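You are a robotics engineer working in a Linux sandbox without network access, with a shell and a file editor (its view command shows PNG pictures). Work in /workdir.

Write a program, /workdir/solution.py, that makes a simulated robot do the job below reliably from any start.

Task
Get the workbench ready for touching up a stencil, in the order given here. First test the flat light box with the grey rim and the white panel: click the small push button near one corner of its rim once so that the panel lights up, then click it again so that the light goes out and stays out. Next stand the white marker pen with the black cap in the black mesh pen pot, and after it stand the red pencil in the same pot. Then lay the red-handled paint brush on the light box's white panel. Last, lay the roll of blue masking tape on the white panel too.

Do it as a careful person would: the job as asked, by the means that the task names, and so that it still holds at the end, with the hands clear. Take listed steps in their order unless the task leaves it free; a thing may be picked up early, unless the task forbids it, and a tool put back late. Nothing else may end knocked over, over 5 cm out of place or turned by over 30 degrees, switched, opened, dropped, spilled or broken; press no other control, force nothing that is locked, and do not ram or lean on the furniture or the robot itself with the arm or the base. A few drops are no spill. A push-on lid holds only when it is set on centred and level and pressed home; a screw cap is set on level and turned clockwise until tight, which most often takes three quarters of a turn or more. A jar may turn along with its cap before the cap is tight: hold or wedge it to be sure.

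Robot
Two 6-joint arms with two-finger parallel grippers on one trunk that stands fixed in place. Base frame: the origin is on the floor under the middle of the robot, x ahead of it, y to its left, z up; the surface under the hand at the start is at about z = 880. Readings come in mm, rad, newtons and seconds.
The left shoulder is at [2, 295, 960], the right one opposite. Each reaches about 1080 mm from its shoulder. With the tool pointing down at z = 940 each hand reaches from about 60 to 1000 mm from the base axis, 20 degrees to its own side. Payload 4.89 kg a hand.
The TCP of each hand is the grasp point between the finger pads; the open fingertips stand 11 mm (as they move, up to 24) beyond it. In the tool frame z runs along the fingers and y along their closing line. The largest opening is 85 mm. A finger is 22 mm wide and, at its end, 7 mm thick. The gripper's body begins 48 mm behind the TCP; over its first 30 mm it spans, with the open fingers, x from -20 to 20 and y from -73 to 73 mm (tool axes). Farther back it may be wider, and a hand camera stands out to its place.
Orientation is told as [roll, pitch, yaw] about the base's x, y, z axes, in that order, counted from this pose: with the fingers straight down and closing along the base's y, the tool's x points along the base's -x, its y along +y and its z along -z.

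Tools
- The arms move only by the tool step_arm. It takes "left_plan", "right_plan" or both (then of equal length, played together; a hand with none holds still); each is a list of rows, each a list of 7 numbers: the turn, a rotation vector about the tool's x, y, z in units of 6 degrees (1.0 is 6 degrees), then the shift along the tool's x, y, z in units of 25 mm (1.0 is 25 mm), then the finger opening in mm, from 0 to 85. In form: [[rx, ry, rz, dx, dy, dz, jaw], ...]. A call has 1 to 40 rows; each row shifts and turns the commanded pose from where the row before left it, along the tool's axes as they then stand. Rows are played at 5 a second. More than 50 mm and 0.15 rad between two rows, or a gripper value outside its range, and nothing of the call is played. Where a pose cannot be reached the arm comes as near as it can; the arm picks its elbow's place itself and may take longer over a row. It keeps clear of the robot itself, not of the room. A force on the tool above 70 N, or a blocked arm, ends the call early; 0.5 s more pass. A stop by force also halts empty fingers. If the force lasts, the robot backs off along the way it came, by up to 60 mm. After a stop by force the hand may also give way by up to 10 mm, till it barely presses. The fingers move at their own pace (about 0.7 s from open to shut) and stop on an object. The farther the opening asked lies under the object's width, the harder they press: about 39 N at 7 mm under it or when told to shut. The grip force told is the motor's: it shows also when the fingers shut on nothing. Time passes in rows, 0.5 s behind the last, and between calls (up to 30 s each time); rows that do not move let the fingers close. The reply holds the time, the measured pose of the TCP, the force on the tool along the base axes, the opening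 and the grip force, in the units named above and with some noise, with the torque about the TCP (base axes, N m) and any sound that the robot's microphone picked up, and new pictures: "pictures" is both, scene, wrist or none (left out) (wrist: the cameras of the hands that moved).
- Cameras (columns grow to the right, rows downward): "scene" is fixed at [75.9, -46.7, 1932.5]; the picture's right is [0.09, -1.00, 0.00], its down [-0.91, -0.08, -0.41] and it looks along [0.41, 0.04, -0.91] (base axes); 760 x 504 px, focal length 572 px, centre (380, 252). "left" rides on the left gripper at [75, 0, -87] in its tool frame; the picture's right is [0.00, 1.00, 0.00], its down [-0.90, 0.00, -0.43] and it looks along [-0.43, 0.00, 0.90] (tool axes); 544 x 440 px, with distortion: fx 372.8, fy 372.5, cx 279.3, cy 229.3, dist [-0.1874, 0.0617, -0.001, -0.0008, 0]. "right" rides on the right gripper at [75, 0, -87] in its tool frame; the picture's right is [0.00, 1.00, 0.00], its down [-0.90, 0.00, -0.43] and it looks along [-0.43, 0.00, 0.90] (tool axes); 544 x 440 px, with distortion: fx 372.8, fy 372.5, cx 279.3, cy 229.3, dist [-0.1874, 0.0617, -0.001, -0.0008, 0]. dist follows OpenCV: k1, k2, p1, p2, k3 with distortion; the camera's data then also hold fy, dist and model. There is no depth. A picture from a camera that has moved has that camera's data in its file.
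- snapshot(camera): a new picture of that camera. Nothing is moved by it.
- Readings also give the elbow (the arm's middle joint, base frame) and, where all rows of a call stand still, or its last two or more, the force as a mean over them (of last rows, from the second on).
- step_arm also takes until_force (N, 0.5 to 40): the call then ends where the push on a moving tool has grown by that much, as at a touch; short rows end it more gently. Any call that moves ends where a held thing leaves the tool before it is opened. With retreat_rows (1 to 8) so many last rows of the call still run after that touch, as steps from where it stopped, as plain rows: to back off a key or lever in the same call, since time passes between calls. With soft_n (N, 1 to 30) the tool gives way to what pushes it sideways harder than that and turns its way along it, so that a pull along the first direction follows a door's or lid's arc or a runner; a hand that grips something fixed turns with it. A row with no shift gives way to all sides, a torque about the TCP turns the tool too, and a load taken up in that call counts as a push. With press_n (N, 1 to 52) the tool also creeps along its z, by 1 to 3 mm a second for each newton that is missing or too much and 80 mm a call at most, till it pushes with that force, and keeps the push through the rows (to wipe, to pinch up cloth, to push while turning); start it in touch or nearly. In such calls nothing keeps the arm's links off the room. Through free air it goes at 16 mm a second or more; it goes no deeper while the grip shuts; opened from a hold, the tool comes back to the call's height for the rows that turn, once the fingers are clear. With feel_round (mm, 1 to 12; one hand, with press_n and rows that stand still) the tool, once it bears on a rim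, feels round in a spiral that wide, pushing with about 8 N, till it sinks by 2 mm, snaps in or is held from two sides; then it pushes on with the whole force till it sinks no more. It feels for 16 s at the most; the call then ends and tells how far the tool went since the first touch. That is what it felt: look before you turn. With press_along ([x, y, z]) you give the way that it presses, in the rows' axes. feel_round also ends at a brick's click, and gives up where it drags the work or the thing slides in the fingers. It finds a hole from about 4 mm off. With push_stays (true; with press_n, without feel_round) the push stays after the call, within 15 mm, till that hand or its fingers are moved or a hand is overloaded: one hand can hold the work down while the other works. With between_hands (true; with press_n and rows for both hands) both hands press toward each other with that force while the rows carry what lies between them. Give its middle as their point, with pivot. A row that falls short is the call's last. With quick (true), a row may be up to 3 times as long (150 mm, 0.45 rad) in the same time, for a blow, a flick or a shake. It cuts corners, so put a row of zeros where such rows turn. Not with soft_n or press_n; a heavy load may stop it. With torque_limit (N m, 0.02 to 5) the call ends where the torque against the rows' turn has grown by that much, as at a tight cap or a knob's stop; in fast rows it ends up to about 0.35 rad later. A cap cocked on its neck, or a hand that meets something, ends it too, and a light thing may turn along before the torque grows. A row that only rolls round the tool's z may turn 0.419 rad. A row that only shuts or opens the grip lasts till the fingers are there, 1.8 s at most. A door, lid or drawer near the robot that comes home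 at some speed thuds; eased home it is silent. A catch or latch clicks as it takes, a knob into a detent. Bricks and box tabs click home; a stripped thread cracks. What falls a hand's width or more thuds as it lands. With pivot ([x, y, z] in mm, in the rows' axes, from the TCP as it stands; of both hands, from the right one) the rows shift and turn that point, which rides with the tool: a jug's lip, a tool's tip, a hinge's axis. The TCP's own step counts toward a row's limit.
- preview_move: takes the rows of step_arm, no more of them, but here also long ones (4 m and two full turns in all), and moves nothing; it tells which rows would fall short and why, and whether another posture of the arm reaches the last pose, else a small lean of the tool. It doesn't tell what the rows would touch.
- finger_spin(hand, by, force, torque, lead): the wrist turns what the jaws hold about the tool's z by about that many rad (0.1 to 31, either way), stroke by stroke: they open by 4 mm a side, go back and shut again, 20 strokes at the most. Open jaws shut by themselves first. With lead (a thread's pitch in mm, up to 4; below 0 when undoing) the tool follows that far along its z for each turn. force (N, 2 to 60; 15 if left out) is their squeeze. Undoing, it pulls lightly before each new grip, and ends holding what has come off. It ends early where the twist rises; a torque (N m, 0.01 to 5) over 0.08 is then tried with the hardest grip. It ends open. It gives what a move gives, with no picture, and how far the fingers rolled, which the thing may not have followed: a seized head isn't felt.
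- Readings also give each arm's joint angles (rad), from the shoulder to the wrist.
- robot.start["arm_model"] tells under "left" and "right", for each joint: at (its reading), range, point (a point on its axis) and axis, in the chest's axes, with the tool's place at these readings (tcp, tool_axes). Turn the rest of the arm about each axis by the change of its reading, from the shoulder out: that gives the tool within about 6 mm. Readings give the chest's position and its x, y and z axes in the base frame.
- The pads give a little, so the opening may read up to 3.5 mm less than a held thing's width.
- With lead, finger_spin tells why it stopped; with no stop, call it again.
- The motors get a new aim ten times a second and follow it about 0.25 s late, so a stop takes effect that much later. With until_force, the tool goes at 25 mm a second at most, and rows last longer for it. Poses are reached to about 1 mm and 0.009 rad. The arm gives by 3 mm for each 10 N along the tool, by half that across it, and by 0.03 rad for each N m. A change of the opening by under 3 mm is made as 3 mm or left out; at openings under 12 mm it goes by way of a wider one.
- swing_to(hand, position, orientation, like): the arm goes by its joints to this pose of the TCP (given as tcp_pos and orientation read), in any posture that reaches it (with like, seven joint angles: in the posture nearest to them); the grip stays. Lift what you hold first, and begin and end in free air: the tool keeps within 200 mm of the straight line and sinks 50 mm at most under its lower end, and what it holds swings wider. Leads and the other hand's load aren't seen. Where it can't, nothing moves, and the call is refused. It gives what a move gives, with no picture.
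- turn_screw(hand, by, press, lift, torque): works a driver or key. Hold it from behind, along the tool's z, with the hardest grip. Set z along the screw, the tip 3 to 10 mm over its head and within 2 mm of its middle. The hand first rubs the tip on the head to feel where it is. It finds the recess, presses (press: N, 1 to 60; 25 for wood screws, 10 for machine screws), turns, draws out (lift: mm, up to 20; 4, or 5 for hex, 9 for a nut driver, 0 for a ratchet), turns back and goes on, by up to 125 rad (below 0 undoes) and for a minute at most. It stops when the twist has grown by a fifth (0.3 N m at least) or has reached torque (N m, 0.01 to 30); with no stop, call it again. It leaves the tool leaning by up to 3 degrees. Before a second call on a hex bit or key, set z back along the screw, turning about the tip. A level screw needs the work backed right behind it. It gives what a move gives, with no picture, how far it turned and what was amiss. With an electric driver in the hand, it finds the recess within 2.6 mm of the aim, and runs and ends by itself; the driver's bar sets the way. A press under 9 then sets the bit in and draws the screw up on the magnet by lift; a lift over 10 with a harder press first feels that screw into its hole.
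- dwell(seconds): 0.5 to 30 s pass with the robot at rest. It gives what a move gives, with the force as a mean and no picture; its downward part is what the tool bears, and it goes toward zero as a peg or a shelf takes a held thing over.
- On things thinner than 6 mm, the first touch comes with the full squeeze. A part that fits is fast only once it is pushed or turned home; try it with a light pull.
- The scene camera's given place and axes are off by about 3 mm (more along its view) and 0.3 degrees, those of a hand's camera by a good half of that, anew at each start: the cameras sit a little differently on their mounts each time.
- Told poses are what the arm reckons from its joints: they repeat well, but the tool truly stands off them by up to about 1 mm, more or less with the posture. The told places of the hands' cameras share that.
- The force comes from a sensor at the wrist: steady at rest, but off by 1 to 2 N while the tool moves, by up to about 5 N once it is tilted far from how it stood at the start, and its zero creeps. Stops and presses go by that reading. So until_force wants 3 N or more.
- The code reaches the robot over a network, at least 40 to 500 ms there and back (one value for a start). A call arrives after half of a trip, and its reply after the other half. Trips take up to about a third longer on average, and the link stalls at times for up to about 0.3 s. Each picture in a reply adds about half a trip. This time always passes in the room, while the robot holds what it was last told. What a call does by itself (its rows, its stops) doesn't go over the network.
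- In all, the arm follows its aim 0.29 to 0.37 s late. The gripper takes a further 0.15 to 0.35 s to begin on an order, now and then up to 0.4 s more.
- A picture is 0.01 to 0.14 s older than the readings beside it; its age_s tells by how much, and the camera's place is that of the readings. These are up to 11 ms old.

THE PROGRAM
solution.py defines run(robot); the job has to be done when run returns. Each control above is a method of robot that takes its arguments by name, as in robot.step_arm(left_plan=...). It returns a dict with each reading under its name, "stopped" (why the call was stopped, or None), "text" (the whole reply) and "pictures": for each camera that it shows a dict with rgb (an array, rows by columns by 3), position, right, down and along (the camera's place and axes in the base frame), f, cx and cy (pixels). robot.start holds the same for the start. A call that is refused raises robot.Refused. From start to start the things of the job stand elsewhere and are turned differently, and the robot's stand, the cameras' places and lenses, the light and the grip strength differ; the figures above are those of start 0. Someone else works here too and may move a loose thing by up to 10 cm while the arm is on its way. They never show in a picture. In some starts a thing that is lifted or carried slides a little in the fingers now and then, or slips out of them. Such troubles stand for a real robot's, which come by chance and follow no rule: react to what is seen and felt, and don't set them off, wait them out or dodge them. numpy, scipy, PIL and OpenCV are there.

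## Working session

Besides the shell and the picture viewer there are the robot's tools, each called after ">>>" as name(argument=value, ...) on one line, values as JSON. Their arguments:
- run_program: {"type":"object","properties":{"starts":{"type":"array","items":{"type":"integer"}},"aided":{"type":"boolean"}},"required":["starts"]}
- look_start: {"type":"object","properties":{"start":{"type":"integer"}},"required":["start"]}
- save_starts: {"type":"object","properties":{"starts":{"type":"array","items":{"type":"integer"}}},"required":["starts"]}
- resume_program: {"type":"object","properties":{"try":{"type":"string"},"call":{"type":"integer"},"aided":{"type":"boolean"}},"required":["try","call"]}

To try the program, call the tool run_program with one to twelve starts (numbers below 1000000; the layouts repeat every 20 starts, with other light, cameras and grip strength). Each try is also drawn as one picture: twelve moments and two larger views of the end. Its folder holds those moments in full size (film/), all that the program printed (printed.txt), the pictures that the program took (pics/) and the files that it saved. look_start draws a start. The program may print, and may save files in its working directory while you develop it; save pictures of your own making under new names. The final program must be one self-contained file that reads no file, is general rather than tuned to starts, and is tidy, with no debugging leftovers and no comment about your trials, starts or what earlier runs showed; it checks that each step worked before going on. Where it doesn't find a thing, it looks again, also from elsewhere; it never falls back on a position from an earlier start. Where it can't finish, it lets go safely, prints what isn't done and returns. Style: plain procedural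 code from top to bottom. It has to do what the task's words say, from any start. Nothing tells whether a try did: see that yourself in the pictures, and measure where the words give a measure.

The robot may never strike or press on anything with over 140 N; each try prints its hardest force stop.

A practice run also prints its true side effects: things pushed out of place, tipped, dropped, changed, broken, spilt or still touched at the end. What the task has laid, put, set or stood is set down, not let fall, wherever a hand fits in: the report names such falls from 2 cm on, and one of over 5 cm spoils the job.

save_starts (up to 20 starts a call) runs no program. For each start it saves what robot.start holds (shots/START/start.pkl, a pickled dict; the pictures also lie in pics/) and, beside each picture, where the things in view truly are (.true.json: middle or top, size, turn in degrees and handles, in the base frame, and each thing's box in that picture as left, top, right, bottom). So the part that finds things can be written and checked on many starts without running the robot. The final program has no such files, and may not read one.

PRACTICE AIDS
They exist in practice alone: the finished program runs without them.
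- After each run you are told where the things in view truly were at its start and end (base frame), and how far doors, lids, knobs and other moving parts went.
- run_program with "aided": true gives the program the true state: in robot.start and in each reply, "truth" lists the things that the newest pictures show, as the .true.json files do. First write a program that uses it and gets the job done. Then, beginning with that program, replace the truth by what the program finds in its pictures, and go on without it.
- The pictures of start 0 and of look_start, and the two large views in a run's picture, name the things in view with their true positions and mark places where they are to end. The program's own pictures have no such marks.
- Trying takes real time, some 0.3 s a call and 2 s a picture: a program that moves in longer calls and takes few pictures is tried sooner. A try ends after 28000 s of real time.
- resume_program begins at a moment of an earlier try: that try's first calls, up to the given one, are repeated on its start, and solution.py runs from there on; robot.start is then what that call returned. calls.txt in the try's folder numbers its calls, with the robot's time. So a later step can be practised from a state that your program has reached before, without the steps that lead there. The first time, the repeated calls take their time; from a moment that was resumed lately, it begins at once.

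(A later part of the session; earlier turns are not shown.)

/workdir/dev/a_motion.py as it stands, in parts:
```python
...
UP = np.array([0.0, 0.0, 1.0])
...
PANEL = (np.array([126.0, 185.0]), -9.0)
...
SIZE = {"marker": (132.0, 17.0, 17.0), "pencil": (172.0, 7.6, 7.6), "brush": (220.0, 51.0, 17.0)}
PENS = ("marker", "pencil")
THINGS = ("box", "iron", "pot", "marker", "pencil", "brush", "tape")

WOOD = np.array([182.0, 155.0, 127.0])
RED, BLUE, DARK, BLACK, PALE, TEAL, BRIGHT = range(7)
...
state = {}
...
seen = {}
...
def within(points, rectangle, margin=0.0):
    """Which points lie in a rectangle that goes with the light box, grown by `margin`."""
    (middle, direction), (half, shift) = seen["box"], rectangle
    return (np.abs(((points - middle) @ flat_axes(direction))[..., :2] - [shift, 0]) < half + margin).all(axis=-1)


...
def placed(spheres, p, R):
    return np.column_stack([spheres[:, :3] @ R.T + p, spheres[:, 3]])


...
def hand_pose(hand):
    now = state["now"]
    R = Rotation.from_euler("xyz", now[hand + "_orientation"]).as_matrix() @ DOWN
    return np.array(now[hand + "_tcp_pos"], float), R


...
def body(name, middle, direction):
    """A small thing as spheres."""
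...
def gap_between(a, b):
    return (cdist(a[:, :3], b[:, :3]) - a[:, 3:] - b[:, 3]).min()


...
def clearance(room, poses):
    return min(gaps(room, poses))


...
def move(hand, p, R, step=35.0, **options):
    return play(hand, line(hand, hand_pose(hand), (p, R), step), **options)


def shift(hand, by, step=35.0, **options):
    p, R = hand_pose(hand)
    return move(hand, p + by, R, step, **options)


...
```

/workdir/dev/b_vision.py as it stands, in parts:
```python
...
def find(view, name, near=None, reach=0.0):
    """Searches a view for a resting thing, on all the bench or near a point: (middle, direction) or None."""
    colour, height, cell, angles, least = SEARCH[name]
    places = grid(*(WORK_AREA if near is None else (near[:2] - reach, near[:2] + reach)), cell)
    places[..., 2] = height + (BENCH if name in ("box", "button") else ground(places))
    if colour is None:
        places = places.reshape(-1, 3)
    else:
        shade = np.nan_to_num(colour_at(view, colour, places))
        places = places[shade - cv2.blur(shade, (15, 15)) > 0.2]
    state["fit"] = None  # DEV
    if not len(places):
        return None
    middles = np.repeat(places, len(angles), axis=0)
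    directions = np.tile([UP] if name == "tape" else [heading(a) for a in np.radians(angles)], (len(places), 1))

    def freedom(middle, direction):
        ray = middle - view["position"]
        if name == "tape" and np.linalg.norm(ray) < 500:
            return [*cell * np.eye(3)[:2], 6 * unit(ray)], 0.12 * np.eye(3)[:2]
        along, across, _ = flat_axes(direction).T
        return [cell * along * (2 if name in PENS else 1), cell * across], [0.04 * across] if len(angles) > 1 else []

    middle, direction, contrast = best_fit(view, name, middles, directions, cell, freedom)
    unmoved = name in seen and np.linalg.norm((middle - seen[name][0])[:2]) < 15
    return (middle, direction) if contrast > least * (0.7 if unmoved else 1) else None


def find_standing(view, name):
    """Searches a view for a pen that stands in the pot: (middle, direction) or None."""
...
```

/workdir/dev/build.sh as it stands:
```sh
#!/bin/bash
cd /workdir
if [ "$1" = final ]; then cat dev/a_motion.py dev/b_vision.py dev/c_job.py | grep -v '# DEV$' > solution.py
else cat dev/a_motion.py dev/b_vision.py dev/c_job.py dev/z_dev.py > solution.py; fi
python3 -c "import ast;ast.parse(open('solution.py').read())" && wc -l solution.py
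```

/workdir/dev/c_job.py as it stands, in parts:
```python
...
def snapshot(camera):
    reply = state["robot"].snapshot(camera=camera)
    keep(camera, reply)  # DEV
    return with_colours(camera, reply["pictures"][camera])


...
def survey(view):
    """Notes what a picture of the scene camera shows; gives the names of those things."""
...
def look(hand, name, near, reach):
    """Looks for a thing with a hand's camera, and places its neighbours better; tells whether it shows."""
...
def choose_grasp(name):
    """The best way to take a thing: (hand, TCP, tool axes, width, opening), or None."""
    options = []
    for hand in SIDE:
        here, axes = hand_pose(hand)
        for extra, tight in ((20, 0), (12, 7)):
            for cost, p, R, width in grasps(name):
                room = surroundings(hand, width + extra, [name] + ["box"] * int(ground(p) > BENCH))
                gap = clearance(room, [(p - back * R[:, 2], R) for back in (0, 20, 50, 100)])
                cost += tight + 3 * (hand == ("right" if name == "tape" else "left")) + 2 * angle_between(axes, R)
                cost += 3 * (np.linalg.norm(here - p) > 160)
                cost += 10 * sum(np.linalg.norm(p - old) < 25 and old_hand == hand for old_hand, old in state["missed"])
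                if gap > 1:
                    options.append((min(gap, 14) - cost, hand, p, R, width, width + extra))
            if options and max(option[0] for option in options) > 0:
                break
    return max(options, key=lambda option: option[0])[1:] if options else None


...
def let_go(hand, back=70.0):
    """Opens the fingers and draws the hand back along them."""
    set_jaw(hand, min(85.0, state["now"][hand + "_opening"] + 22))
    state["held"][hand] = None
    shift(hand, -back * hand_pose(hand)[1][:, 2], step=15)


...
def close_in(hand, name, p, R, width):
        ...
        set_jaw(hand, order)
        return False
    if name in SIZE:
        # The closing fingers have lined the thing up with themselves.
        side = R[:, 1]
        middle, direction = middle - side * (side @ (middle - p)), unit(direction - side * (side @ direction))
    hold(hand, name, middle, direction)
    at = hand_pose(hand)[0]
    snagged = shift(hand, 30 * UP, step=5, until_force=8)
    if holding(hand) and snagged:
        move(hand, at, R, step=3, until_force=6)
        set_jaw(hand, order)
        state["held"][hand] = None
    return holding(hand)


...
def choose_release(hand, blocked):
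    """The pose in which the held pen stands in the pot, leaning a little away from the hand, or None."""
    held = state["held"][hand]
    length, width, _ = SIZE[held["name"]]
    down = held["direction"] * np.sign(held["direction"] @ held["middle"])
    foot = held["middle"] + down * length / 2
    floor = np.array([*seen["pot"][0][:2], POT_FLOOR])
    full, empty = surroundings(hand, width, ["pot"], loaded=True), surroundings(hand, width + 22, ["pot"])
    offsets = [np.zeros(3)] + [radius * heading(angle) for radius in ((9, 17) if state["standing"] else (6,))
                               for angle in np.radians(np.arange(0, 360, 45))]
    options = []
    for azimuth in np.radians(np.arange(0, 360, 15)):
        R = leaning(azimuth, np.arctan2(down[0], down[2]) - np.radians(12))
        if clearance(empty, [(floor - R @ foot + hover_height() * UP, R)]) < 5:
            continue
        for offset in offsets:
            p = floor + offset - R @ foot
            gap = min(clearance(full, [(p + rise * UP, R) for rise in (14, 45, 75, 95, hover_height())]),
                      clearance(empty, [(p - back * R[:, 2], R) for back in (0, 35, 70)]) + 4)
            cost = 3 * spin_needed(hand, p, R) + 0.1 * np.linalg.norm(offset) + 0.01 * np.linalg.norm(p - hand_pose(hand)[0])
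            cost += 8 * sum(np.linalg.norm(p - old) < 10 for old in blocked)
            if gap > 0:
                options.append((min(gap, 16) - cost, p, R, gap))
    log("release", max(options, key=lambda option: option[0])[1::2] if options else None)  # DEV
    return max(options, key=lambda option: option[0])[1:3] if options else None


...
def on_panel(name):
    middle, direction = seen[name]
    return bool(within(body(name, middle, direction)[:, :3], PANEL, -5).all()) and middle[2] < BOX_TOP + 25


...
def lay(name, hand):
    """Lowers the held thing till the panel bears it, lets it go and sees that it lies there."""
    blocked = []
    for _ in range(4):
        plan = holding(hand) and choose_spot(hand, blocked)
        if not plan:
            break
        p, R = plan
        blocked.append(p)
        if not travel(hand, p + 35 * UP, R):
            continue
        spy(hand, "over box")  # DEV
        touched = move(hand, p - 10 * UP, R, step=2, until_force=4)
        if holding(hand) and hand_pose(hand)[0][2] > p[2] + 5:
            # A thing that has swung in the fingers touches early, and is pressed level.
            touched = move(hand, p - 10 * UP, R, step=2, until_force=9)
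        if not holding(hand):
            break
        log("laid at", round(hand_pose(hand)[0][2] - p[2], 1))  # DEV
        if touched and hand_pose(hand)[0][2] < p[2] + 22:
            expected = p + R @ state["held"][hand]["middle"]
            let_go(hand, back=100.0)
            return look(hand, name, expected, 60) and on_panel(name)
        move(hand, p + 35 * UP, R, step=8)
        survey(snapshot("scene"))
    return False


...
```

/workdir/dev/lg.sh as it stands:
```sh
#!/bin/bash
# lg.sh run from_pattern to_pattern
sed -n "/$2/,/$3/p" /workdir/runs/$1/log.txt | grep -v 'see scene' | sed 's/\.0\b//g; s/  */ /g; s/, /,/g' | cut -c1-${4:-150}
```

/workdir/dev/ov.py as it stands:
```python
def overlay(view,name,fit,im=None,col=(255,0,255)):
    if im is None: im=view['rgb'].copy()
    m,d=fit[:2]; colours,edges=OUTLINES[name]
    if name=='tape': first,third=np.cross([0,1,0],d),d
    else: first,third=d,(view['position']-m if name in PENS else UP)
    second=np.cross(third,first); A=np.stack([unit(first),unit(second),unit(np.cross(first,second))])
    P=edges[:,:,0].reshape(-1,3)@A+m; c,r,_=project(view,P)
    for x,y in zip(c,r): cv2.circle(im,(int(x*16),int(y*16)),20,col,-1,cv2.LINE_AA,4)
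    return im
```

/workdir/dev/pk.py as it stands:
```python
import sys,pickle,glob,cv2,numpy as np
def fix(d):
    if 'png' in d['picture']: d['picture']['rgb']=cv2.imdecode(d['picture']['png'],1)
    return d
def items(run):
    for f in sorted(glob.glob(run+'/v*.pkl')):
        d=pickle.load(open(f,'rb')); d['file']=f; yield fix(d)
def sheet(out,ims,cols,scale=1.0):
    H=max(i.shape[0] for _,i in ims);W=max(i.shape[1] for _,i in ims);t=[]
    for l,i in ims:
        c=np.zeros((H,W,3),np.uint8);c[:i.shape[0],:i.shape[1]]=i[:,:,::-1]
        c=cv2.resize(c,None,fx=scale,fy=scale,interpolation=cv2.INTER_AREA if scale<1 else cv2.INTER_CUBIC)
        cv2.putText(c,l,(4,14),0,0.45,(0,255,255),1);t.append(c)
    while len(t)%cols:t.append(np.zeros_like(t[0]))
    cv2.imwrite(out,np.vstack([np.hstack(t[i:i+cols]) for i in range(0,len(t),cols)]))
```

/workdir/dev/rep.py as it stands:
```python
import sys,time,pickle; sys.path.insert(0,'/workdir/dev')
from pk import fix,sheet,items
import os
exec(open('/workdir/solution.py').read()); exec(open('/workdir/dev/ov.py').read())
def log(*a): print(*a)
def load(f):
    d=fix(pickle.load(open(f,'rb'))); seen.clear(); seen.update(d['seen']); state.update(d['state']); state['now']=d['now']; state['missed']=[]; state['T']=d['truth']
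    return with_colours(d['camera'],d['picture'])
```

>>> resume_program(try="007_start18", call=106)

```text
start 18: the program ran to its end; ended at 284 s after 33 calls; force stops 0; side effects: masking tape is still touched; picture: runs/008_start18/film.png
truly, at the start (base frame, mm): light box power button middle [720.0, 55.0, 902.0], slid to -0.0 (shut 0.0, open 2.0); black marker middle [348.0, 5.0, 888.0], turned 90.0 degrees; pen pot middle [291.0, 72.0, 929.0], turned -87.0 degrees; pencil middle [358.0, -144.0, 884.0], turned 89.0 degrees; paint brush middle [233.0, -220.0, 888.0], turned -89.0 degrees; light box top top [571.0, -110.0, 902.0], turned 90.0 degrees; masking tape middle [224.0, 208.0, 906.0], turned 73.0 degrees; iron heat dial middle [490.0, 235.0, 967.0], turned to 0.0 degrees (shut 0.0, open 270.0); iron middle [505.0, 235.0, 964.0], turned 180.0 degrees; ceramic iron rest middle [505.0, 235.0, 884.0], turned 90.0 degrees; iron cord middle [520.0, 295.0, 901.0]; marker cap middle [398.0, 5.0, 888.0], turned 90.0 degrees; funnel middle [675.0, 210.0, 1492.0], turned -90.0 degrees; iron plug middle [788.0, 210.0, 1060.0], turned -90.0 degrees; light box middle [580.0, -110.0, 891.0], turned 90.0 degrees; heat gun switch middle [559.0, 444.0, 932.0], slid to -0.0 (shut 0.0, open 12.0)
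truly, at the end (base frame, mm): light box power button middle [720.0, 55.0, 902.0], slid to -0.0 (shut 0.0, open 2.0); black marker middle [307.0, 74.0, 945.0], turned 15.0 degrees; pen pot middle [291.0, 72.0, 929.0], turned -86.0 degrees; pencil middle [305.0, 85.0, 957.0], turned -176.0 degrees; paint brush middle [524.0, -151.0, 910.0], turned -90.0 degrees; light box top top [571.0, -110.0, 902.0], turned 90.0 degrees; masking tape middle [220.0, 206.0, 1066.0], turned 58.0 degrees; marker cap middle [324.0, 74.0, 993.0], turned 15.0 degrees; iron heat dial middle [491.0, 236.0, 967.0], turned to 0.0 degrees (shut 0.0, open 270.0); spare black shirt panel middle [479.0, -535.0, 880.0], its own corners [[743.0, -736.0, 880.0], [748.0, -338.0, 880.0], [214.0, -363.0, 880.0], [214.0, -700.0, 880.0]], 100% lying open; iron middle [506.0, 236.0, 964.0], turned 180.0 degrees; mixing cup middle [295.0, 450.0, 928.0], turned 90.0 degrees; stirring stick middle [220.0, 450.0, 882.0], turned 90.0 degrees; ceramic iron rest middle [505.0, 235.0, 884.0], turned 90.0 degrees; iron cord middle [513.0, 282.0, 909.0]; light box middle [580.0, -110.0, 891.0], turned 90.0 degrees
truly, parts that move: light box power button slides from 0 (shut) to 2 (open) mm: -0 at the start, -0 to 1.5 on the way, -0 at the end; iron heat dial turns from 0 (shut) to 270 (open) degrees: 0 at the start, 0 to 0 on the way, 0 at the end; heat gun switch slides from 0 (shut) to 12 (open) mm: -0 at the start, -0 to -0 on the way, -0 at the end
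(0, 0, 10) [-0.9, -1.6, -2.1] [-0.1, 0.27, 0.1] 19.0
(0, 0, 10) [-0.1, -1.2, 0.6] [0.2, -0.07, -0.02] 19.0
(0, 0, 10) [-1.6, -1.3, -1.7] [0.02, 0.09, 0.09] 19.0
(0, 0, 10) [-1.6, -1.3, -1.8] [0.04, 0.07, 0.06] 18.4
(0, 0, 10) [-0.8, -0.5, -1.4] [0.04, 0.07, 0.06] 18.0
(0, 0, 10) [-0.4, -1.0, -1.0] [0.13, 0.02, -0.01] 18.0
(0, 0, 10) [-0.4, -0.9, -1.7] [0.02, 0.05, -0.02] 16.7
(0, 0, 10) [0.4, -0.5, -1.3] [0.09, 0.03, -0.07] 16.3
(0, 0, 10) [-0.2, -1.2, -0.1] [0.23, -0.13, -0.03] 16.3
(0, 0, 10) [1.8, 1.0, -0.4] [0.11, 0.2, 0.15] 16.7
(0, 0, 10) [-0.1, -1.0, -1.3] [0.1, 0.01, -0.02] 16.3
(0, 0, 10) [0.2, -0.9, -1.0] [0.06, 0.04, -0.01] 16.3
(0, 0, 10) [-0.1, -1.0, -1.7] [0.09, 0.0, -0.02] 16.3
(0, 0, 10) [-0.3, -0.8, -1.3] [0.06, -0.02, -0.04] 16.3
(0, 0, 10) [0.1, -1.1, -1.1] [0.1, 0.02, -0.01] 16.3
(0, 0, 10) [0.0, -1.1, -1.3] [0.1, 0.01, -0.03] 16.3
```

```bash
cd /workdir && ls runs/008_start18/pics | tail -4 && f=$(ls runs/008_start18/pics/*left.png | tail -1) && cp $f tmp_sheet.png
```

```text
171_left.json
171_left.png
```

View /workdir/tmp_sheet.png

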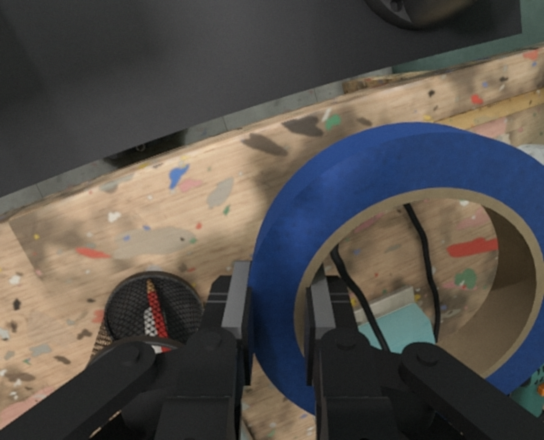

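```bash
cd /workdir && dev/lg.sh 007_start18 'STEP light' 'STEP brush' 135 | grep -v '^PIC'
```

```text
STEP light
 route left 6 50.9 [67,91] 1188
 t3 l [ 419.7 345. 1130.5] err [-0.3 0. 0.5] F [-0.1,-0.7,0.2] jaw 85.3 0.1 
 route right 4 22.7 [27,91] 1188
 t4 r [ 419.8 -345.3 1129.7] err [-0.2 -0.3 -0.3] F [-0.1,0.1,-0.3] jaw 85.3 0 
 route left 28 4.9 [45,20] 1123
 t15 l [721.6 55.8 996.9] err [ 0.6 0. -1. ] F [-0.3,-0.6,0.1] jaw 0 21.7 
 see left button (1,1) ([719,56,904],[1,0,0]) ERR [-1. 1. 2.] tilt None/90
glow 1.76 False
 t19 l [718.8 55.5 936. ] err [ 0.1 -0. 0.1] F [-0.1,0,0.5] jaw 0 20.5 
 t22 l [718.8 55.1 925.6] err [ 0.1 -0.4 3.8] F [-0.2,0.1,2.6] jaw 0 17.3 heard: click stopped in row 13 (left hand): the force on the 
 t24 l [718.6 56.3 997. ] err [-0.1 0.8 -0.9] F [0.1,0,-0.4] jaw 0 20.9 
 route left 1 5 [20,20] 998
 t25 l [718.7 56.4 998.2] err [0. 0.9 0.3] F [0.2,-0.1,-0.2] jaw 0 21.1 
 see left button (0.84,1) ([719,55,904],[1,0,0]) ERR [-1. 0. 2.] tilt None/90
glow 2.81 True
 t29 l [718.8 54.9 935.7] err [-0.1 -0.6 -0.2] F [-0.1,-0.1,0.6] jaw 0 21.1 
 t32 l [719.2 54.6 925.5] err [ 0.3 -0.9 3.7] F [-0.2,0,2.6] jaw 0 16.8 heard: click stopped in row 13 (left hand): the force on the to
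 t34 l [718.6 54.8 997.5] err [-0.3 -0.7 -0.4] F [-0.4,-0.3,-0.3] jaw 0 21.2 
 route left 1 5 [21,20] 998
 t35 l [719.5 55.5 997.4] err [ 0.6 0. -0.5] F [0.1,-0.3,0] jaw 0 21.3 
 see left button (1,1) ([719,55,904],[1,0,0]) ERR [-1. 0. 2.] tilt None/90
glow 1.77 False
STEP marker
 route left 19 8.9 [20,44] 1130
 t40 l [ 419.6 344.9 1129.9] err [-0.4 -0.1 -0.1] F [-0.2,-0.6,0] jaw 0 20.9 
grasp marker right [394.6 6.3 907.2] [-0.34 -0. -0.94] [-0.94 -0. 0.34] 37
 route right 11 38.9 [76,86] 1118
 t46 r [ 428.4 6.1 1001.1] err [-0.4 -0.2 -0.1] F [-0.4,-1.1,0.3] jaw 36.7 0 
 see right marker (0.84,1) ([352,4,888],[1,-0,0]) ERR [ 0. -1. 0.] tilt 90/90
 see right pencil (0.49,0.63) ([359,-148,884],[-0.03,1,0]) ERR [ 1. -4. -0.] tilt 0/90
grasp marker right [393.9 4.2 907.2] [-0.34 0. -0.94] [-0.94 0. 0.34] 37
 t48 r [ 428.5 4.4 1001.4] err [0.4 0.2 0.2] F [-0.3,-0.1,0.5] jaw 36.7 0.1 
 t53 r [396. 4.5 913.8] err [-0.6 0.3 -0.9] F [0.3,-0.2,1.1] jaw 36.7 0 
 see right marker low (0.78,0.94) ([352,5,888],[1,0.01,0]) ERR [ 0. -0. 0.] tilt 90/90
 t54 r [393.8 3.6 907.5] err [-0.1 -0.6 0.3] F [0.2,-0.5,0.7] jaw 36.7 0 
 t57 r [393.9 3.5 907.5] err [ 0.1 -0.1 0. ] F [-0.1,-0.2,0.9] jaw 16.7 26.7 
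 t59 r [394.1 4.3 937.7] err [0.2 0.8 0.2] F [-0.1,0.1,0] jaw 16.7 26.6 
SPY lifted marker (array([ 3.7,-1. ,2.1]),90)
release (array([288.91797071,73.0245136 ,995.45213632]),np.float64(10.93151478026717))
 route right 17 8.4 [11,33] 1120
 t64 r [ 289.6 73. 1119.6] err [ 0.7 -0. -0.9] F [1,0.3,-2.3] jaw 16.7 27 
 route left 20 25.2 [44,61] 1241
 t68 l [ 371.9 213.4 1241. ] err [0.1 0.4 0.5] F [0.2,2.3,-0.6] jaw 85.3 0 
 see left pot (0.66,1) ([293,73,880],[1,0,0]) ERR [2. 1.] tilt 0/90
 see left marker held (0.86,0.56) ([300,73,1071],[0.21,0.01,0.98]) ERR [ 0. 0. -3.] tilt 12/12
release (array([290.12277548,73.09918884,998.94855098]),np.float64(12.445242095190572))
 t70 r [ 289.9 72.8 1124.1] err [-0.2 -0.3 0.2] F [0.6,0,-2.1] jaw 16.7 26.8 
 t75 r [ 290.2 73.2 1030.3] err [0.1 0.1 1.4] F [0.5,0.5,-1.9] jaw 16.7 27.2 
 t81 r [289.9 73.9 995.7] err [-0.2 0.8 8.8] F [0.6,0.5,-1] jaw 16.7 26.8 stopped in row 25 (right hand): the force on the tool changed
 t82 r [289.8 73.8 995.7] err [-0.1 -0.1 0. ] F [0.6,0.4,-1.5] jaw 16.7 27 
 see left pot in -3.2 (0.57,0.67) ([299,75,880],[1,0,0]) ERR [8. 3.] tilt 0/90
 t85 r [289.8 73.8 995.7] err [0. 0. 0.] F [0.6,0.2,-1.4] jaw 39.1 0.1 
 t87 r [ 230.9 73.6 1032.8] err [ 0.5 -0.1 -0. ] F [0.7,0.5,-1.9] jaw 39.1 0 
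 see left pot (0.67,1) ([293,72,880],[1,0,0]) ERR [2. 0.] tilt 0/90
 see left marker standing (0.39,1) ([308,56,948],[0.35,0.22,0.91]) ERR [ -1. -19. -1.] tilt 19/25
STEP pencil
 route left 20 24.4 [60,44] 1235
 t92 l [ 420.2 344.9 1130.1] err [ 0.2 -0.1 0.1] F [0.1,-0.4,0.3] jaw 85.3 0 
 route right 14 14.2 [25,76] 1130
 t96 r [ 418.5 -346.1 1129.5] err [-1.5 -1.1 -0.5] F [-0.3,0.4,-0.1] jaw 39.1 0.1 
grasp pencil right [ 360.6 -205.9 907.2] [-0.02 0.5 -0.87] [-0.03 0.87 0.5 ] 27.6
 route right 16 36.7 [75,57] 1121
 t102 r [ 362.3 -255.2 993.2] err [ 0.2 0.7 -0.6] F [-1.4,-0.3,-0.9] jaw 27.9 0 
 see right pencil (0.65,1) ([358,-144,884],[0.01,1,0]) ERR [-0. 0. -0.] tilt 0/90
 see right brush (0.7,0.72) ([233,-220,888],[0.02,-1,0]) ERR [-0. 0. 0.] tilt 0/90
grasp pencil right [ 357. -202. 907.2] [ 0.01 0.5 -0.87] [0.01 0.87 0.5 ] 27.6
 t104 r [ 356.3 -251.6 993.9] err [-0.1 0.4 0.1] F [-1.5,-0.1,-1.9] jaw 27.9 0.1 
 t108 r [ 357.3 -206.5 915.3] err [ 0.4 -0.5 1.2] F [-1.4,-0.2,-1.9] jaw 27.9 0.1 
 see right pencil low (0.36,0.68) None 
 t111 r [ 357.2 -251.8 993.8] err [ 0.8 0.2 -0. ] F [-1.4,0.2,-2] jaw 27.9 0 
 see right pencil (0.52,0.79) ([249,-232,884],[0.28,-0.96,0]) ERR [-112. -177. -0.] tilt 0/90
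 see right brush (0.85,0.61) ([232,-222,888],[0.01,-1,0]) ERR [-1. -2. 0.] tilt 0/90
 route right 17 38.9 [58,76] 1130
 t116 r [ 419.7 -345.5 1129.6] err [-0.3 -0.5 -0.4] F [-0.1,0,-0.3] jaw 27.9 0.1 
grasp pencil right [ 360.1 -112.7 907.2] [ 0.01 0.5 -0.87] [0.01 0.87 0.5 ] 27.6
 route right 17 57 [76,78] 1122
 t122 r [ 359. -163. 994.3] err [-0.5 -0.3 0.5] F [-1.5,-0.5,-1.6] jaw 27.9 0.1 
 see right pencil (1,1) ([360,-55,884],[0,1,0]) ERR [-1. 0. -0.] tilt 0/90
grasp pencil right [ 360. -113.1 907.2] [ 0. 0.5 -0.87] [0. 0.87 0.5 ] 27.6
 t124 r [ 359.7 -162.9 993.5] err [-0.1 0.2 -0.3] F [-1.2,-0.2,-1.7] jaw 27.9 0.1 
 t129 r [ 359.8 -117.7 914.7] err [-0.2 -0.6 0.6] F [-1.3,-0.4,-1.5] jaw 27.9 0.2 
 see right pencil low (0.95,0.89) ([361,-55,884],[0.01,1,0]) ERR [-0. 0. -0.] tilt 0/90
 t131 r [ 359.8 -112.9 907. ] err [-0.2 0.2 -0.2] F [-1.1,-0.8,-1.8] jaw 27.9 0 
 t132 r [ 360. -112.8 906. ] err [0.2 0.1 4. ] F [-1.6,-0.1,-1.6] jaw 27.9 0 stopped in row 4 (right hand): the force on the tool chang
 t133 r [ 360. -112.7 906. ] err [ 0. 0.1 -0.6] F [-1.5,-0.4,-1.8] jaw 27.9 0 
 t135 r [ 360. -113. 907.] err [ 0. -0.3 1. ] F [-1.7,-0.1,-1.1] jaw 7.5 27.1 
 t137 r [ 359.7 -113.1 936.4] err [-0.3 -0.1 -0.6] F [-1.3,0.2,-2.5] jaw 7.5 26.5 
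SPY lifted pencil (array([-0.3,1. ,0.1]),0)
release (array([ 285.21816373,78.03850395,1032.01118386]),np.float64(16.02805053499869))
 route right 24 5.9 [29,26] 1182
 t144 r [ 285.3 79.1 1181.5] err [ 0.1 1.1 -0.5] F [2.4,0.1,1.2] jaw 7.5 26.5 
 route left 20 6.2 [26,45] 1241
 t149 l [ 373.4 212.2 1240.6] err [-0.6 0.2 0.1] F [0.6,2.5,-0.6] jaw 85.3 0 
 see left pot (0.83,1) ([295,72,880],[1,0,0]) ERR [4. 0.] tilt 0/90
 see left marker standing (0.48,1) ([298,76,945],[-0.46,-0.28,-0.85]) ERR [-7. 3. 3.] tilt 19/32
 see left pencil held (0.96,0.63) ([292,71,1121],[-0.1,0.18,-0.98]) ERR [0. 1. 1.] tilt 78/12
release (array([ 302.04711881,51.59993607,1030.80414565]),np.float64(5.366532129617703))
 route right 11 23.3 [45,43] 1181
 t154 r [ 301.9 50.6 1181.4] err [-0.1 -1. 0.6] F [0.9,0.4,-1.4] jaw 7.5 27 
 see left pot (0.48,1) ([293,74,880],[1,0,0]) ERR [2. 2.] tilt 0/90
 see left marker standing (0.4,1) ([307,55,947],[0.36,0.21,0.91]) ERR [ -1. -19. -1.] tilt 19/25
 see left pencil held (0.76,0.74) ([312,49,1119],[-0.19,0.05,-0.98]) ERR [ 0. -0. -1.] tilt 78/12
release (array([ 288.34462883,83.25641603,1032.73784837]),np.float64(16.570864706248905))
 route right 2 23 [40,43] 1183
 t156 r [ 288.4 84.4 1182.5] err [ 0.1 1.1 -0.2] F [1.6,0.2,-1.3] jaw 7.5 27 
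 see left pot (0.67,1) ([295,72,880],[1,0,0]) ERR [4. 0.] tilt 0/90
 see left marker standing (0.4,1) ([307,57,949],[0.37,0.22,0.9]) ERR [ -1. -18. -0.] tilt 19/25
 see left pencil held (1,0.63) ([299,83,1120],[-0.22,0.05,-0.97]) ERR [ 1. 1. -1.] tilt 77/13
release (array([ 288.83390205,82.90670115,1032.0375368 ]),np.float64(15.313880399725367))
 t160 r [ 288.5 82.4 1181.8] err [-0.3 -0.5 -0.2] F [0.8,0.4,-1.8] jaw 7.5 26.7 
 t165 r [ 288.6 82.4 1062.7] err [-0.2 -0.5 0.7] F [0.9,0.7,-1.9] jaw 7.5 27.3 
 t171 r [ 288.9 82.7 1030.2] err [ 0.1 -0.2 10.2] F [1,0.6,-0.7] jaw 7.5 26.6 stopped in row 25 (right hand): the force on the tool cha
 t172 r [ 289. 82.7 1030.3] err [0.1 0. 0.1] F [0.7,0.5,-1.2] jaw 7.5 26.5 
 see left pot in -1.7 (0.49,0.8) ([296,76,880],[1,0,0]) ERR [5. 4.] tilt 0/90
 t175 r [ 289. 82.7 1030.3] err [0. 0. 0.] F [0.7,0.2,-1.2] jaw 29.2 0 
 t177 r [ 237.2 82.2 1076.8] err [ 0.2 -0.6 -0.3] F [1.1,0.5,-2.1] jaw 29.2 0 
 see left pot (0.58,1) ([292,73,880],[1,0,0]) ERR [1. 1.] tilt 0/90
 see left pencil standing (0.81,1) ([314,75,964],[-0.45,-0.27,-0.85]) ERR [ 9. -10. 7.] tilt 59/32
STEP brush
```

```bash
cd /workdir && dev/build.sh >/dev/null && grep -n -B1 -E 'standing|pencil \(0.52|pencil low' runs/007_start18/log.txt | grep -E 'PIC' ; grep -n 'PIC' runs/007_start18/log.txt | sed -n 9,27p | tr '\n' ' '; cat > /tmp/o.py <<'EOF'
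exec(open('/workdir/dev/rep.py').read())
ims=[]
v=load('runs/007_start18/v015.pkl'); f=find(v,'pencil',seen['pencil'][0],130); print(f,state['fit']); ims.append(('15',overlay(v,'pencil',f) if f else v['rgb']))
v=load('runs/007_start18/v014.pkl'); ims.append(('14',v['rgb']))
for n in (11,20,24):
    v=load('runs/007_start18/v%03d.pkl'%n); print(n,v.keys() and state['standing'])
    f=find_standing(v,'marker'); print(f,state['fit']); im=overlay(v,'marker',f) if f else v['rgb']
    ims.append((str(n),im))
sheet('tmp_sheet.png',ims,3,1.15)
EOF
python3 /tmp/o.py
```

```text
103-PIC 14 right
126-PIC 18 right
67:PIC 9 left 75:PIC 10 left 79:PIC 11 left 87:PIC 12 scene 97:PIC 13 right 103:PIC 14 right 106:PIC 15 right 111:PIC 16 scene 121:PIC 17 right 126:PIC 18 right 133:PIC 19 right 140:PIC 20 left 147:PIC 21 left 154:PIC 22 left 163:PIC 23 left 167:PIC 24 left 176:PIC 25 scene 185:PIC 26 right 190:PIC 27 right (array([ 249.4782084 , -231.70903244,  883.8       ]), array([ 0.28095138, -0.959722  ,  0.        ])) (0.52, 0.79)
11 []
(array([307.98374624,  55.68657275, 947.73076757]), array([0.35201998, 0.22298969, 0.9090421 ])) (0.39, 1.0)
20 ['marker']
(array([298.37370469,  74.91081847, 943.603227  ]), array([-0.46221579, -0.28341309, -0.84025805])) (0.47, 1.0)
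24 ['marker']
(array([308.47482625,  53.84861573, 947.74722426]), array([0.33167237, 0.22585278, 0.91596068])) (0.33, 1.0)
```

View /workdir/tmp_sheet.png

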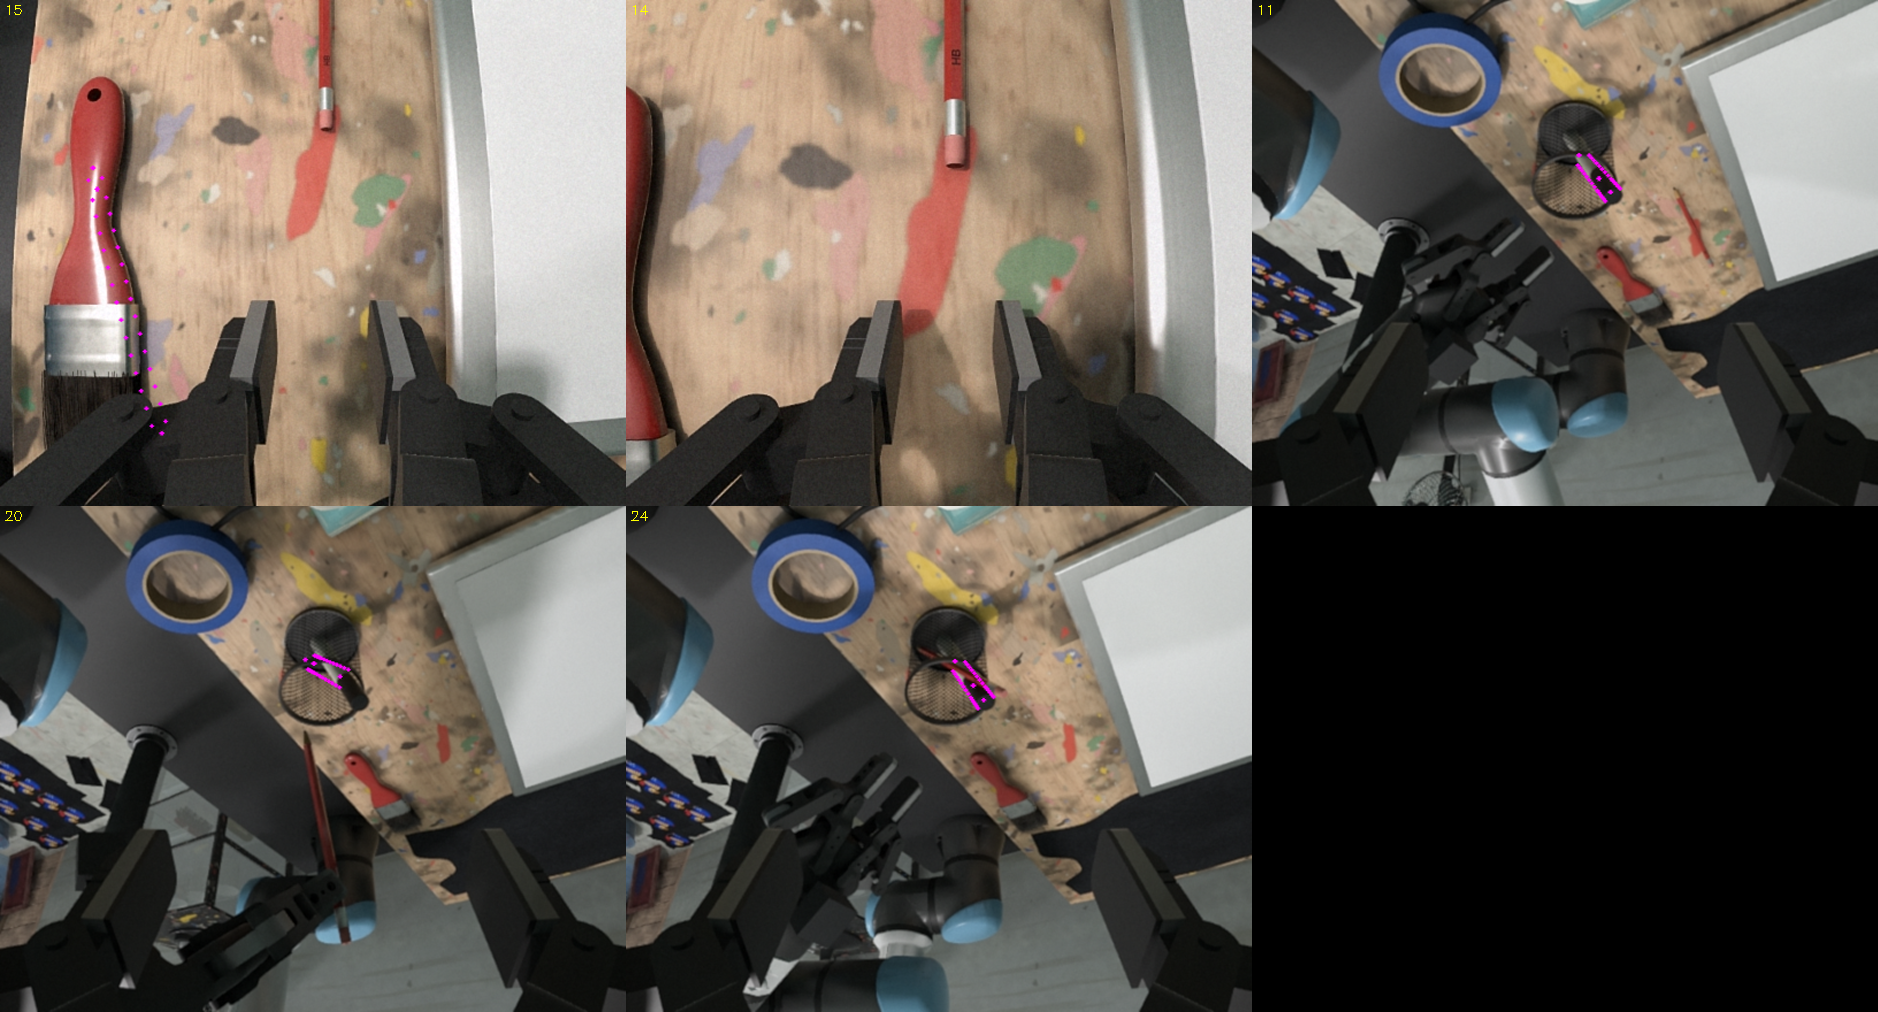

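```bash
cd /workdir && python3 - <<'EOF'
import re
def sub(f,a,b):
    s=open(f).read(); assert s.count(a)==1,(f,a,s.count(a)); open(f,'w').write(s.replace(a,b))
sub('dev/a_motion.py','PENS = ("marker", "pencil")\n','''PENS = ("marker", "pencil")
# How far a thing is lifted straight up before it is carried; the roll may have to shed the iron's cord.
LIFT = {"marker": 30.0, "pencil": 30.0, "brush": 30.0, "tape": 140.0}
''')
sub('dev/c_job.py','''                gap = clearance(room, [(p - back * R[:, 2], R) for back in (0, 20, 50, 100)])
''','''                gap = clearance(room, [(p - back * R[:, 2], R) for back in (0, 20, 50, 100)] + [(p + LIFT[name] * UP, R)])
''')
sub('dev/c_job.py','snagged = shift(hand, 30 * UP, step=5, until_force=8)','snagged = shift(hand, LIFT[name] * UP, step=3, until_force=9)')
sub('dev/b_vision.py','''    unmoved = name in seen''','''    if name == "pencil" and "brush" in seen and gap_between(body(name, middle, direction), body("brush", *seen["brush"])) < -7:
        return None
    unmoved = name in seen''')
sub('dev/c_job.py','''        if touched and hand_pose(hand)[0][2] < p[2] + 22:
            expected = p + R @ state["held"][hand]["middle"]
            let_go(hand, back=100.0)
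            return look(hand, name, expected, 60) and on_panel(name)
        move(hand, p + 35 * UP, R, step=8)
        survey(snapshot("scene"))
''','''        held = state["held"][hand]
        survey(snapshot("scene"))
        if touched and hand_pose(hand)[0][2] < p[2] + 22 and within(placed(held["shape"], p, R)[:, :3], PANEL, -12).all():
            let_go(hand, back=100.0)
            return look(hand, name, p + R @ held["middle"], 60) and on_panel(name)
        move(hand, p + 35 * UP, R, step=8)
''')
EOF
dev/build.sh
```

```text
1259 solution.py
```

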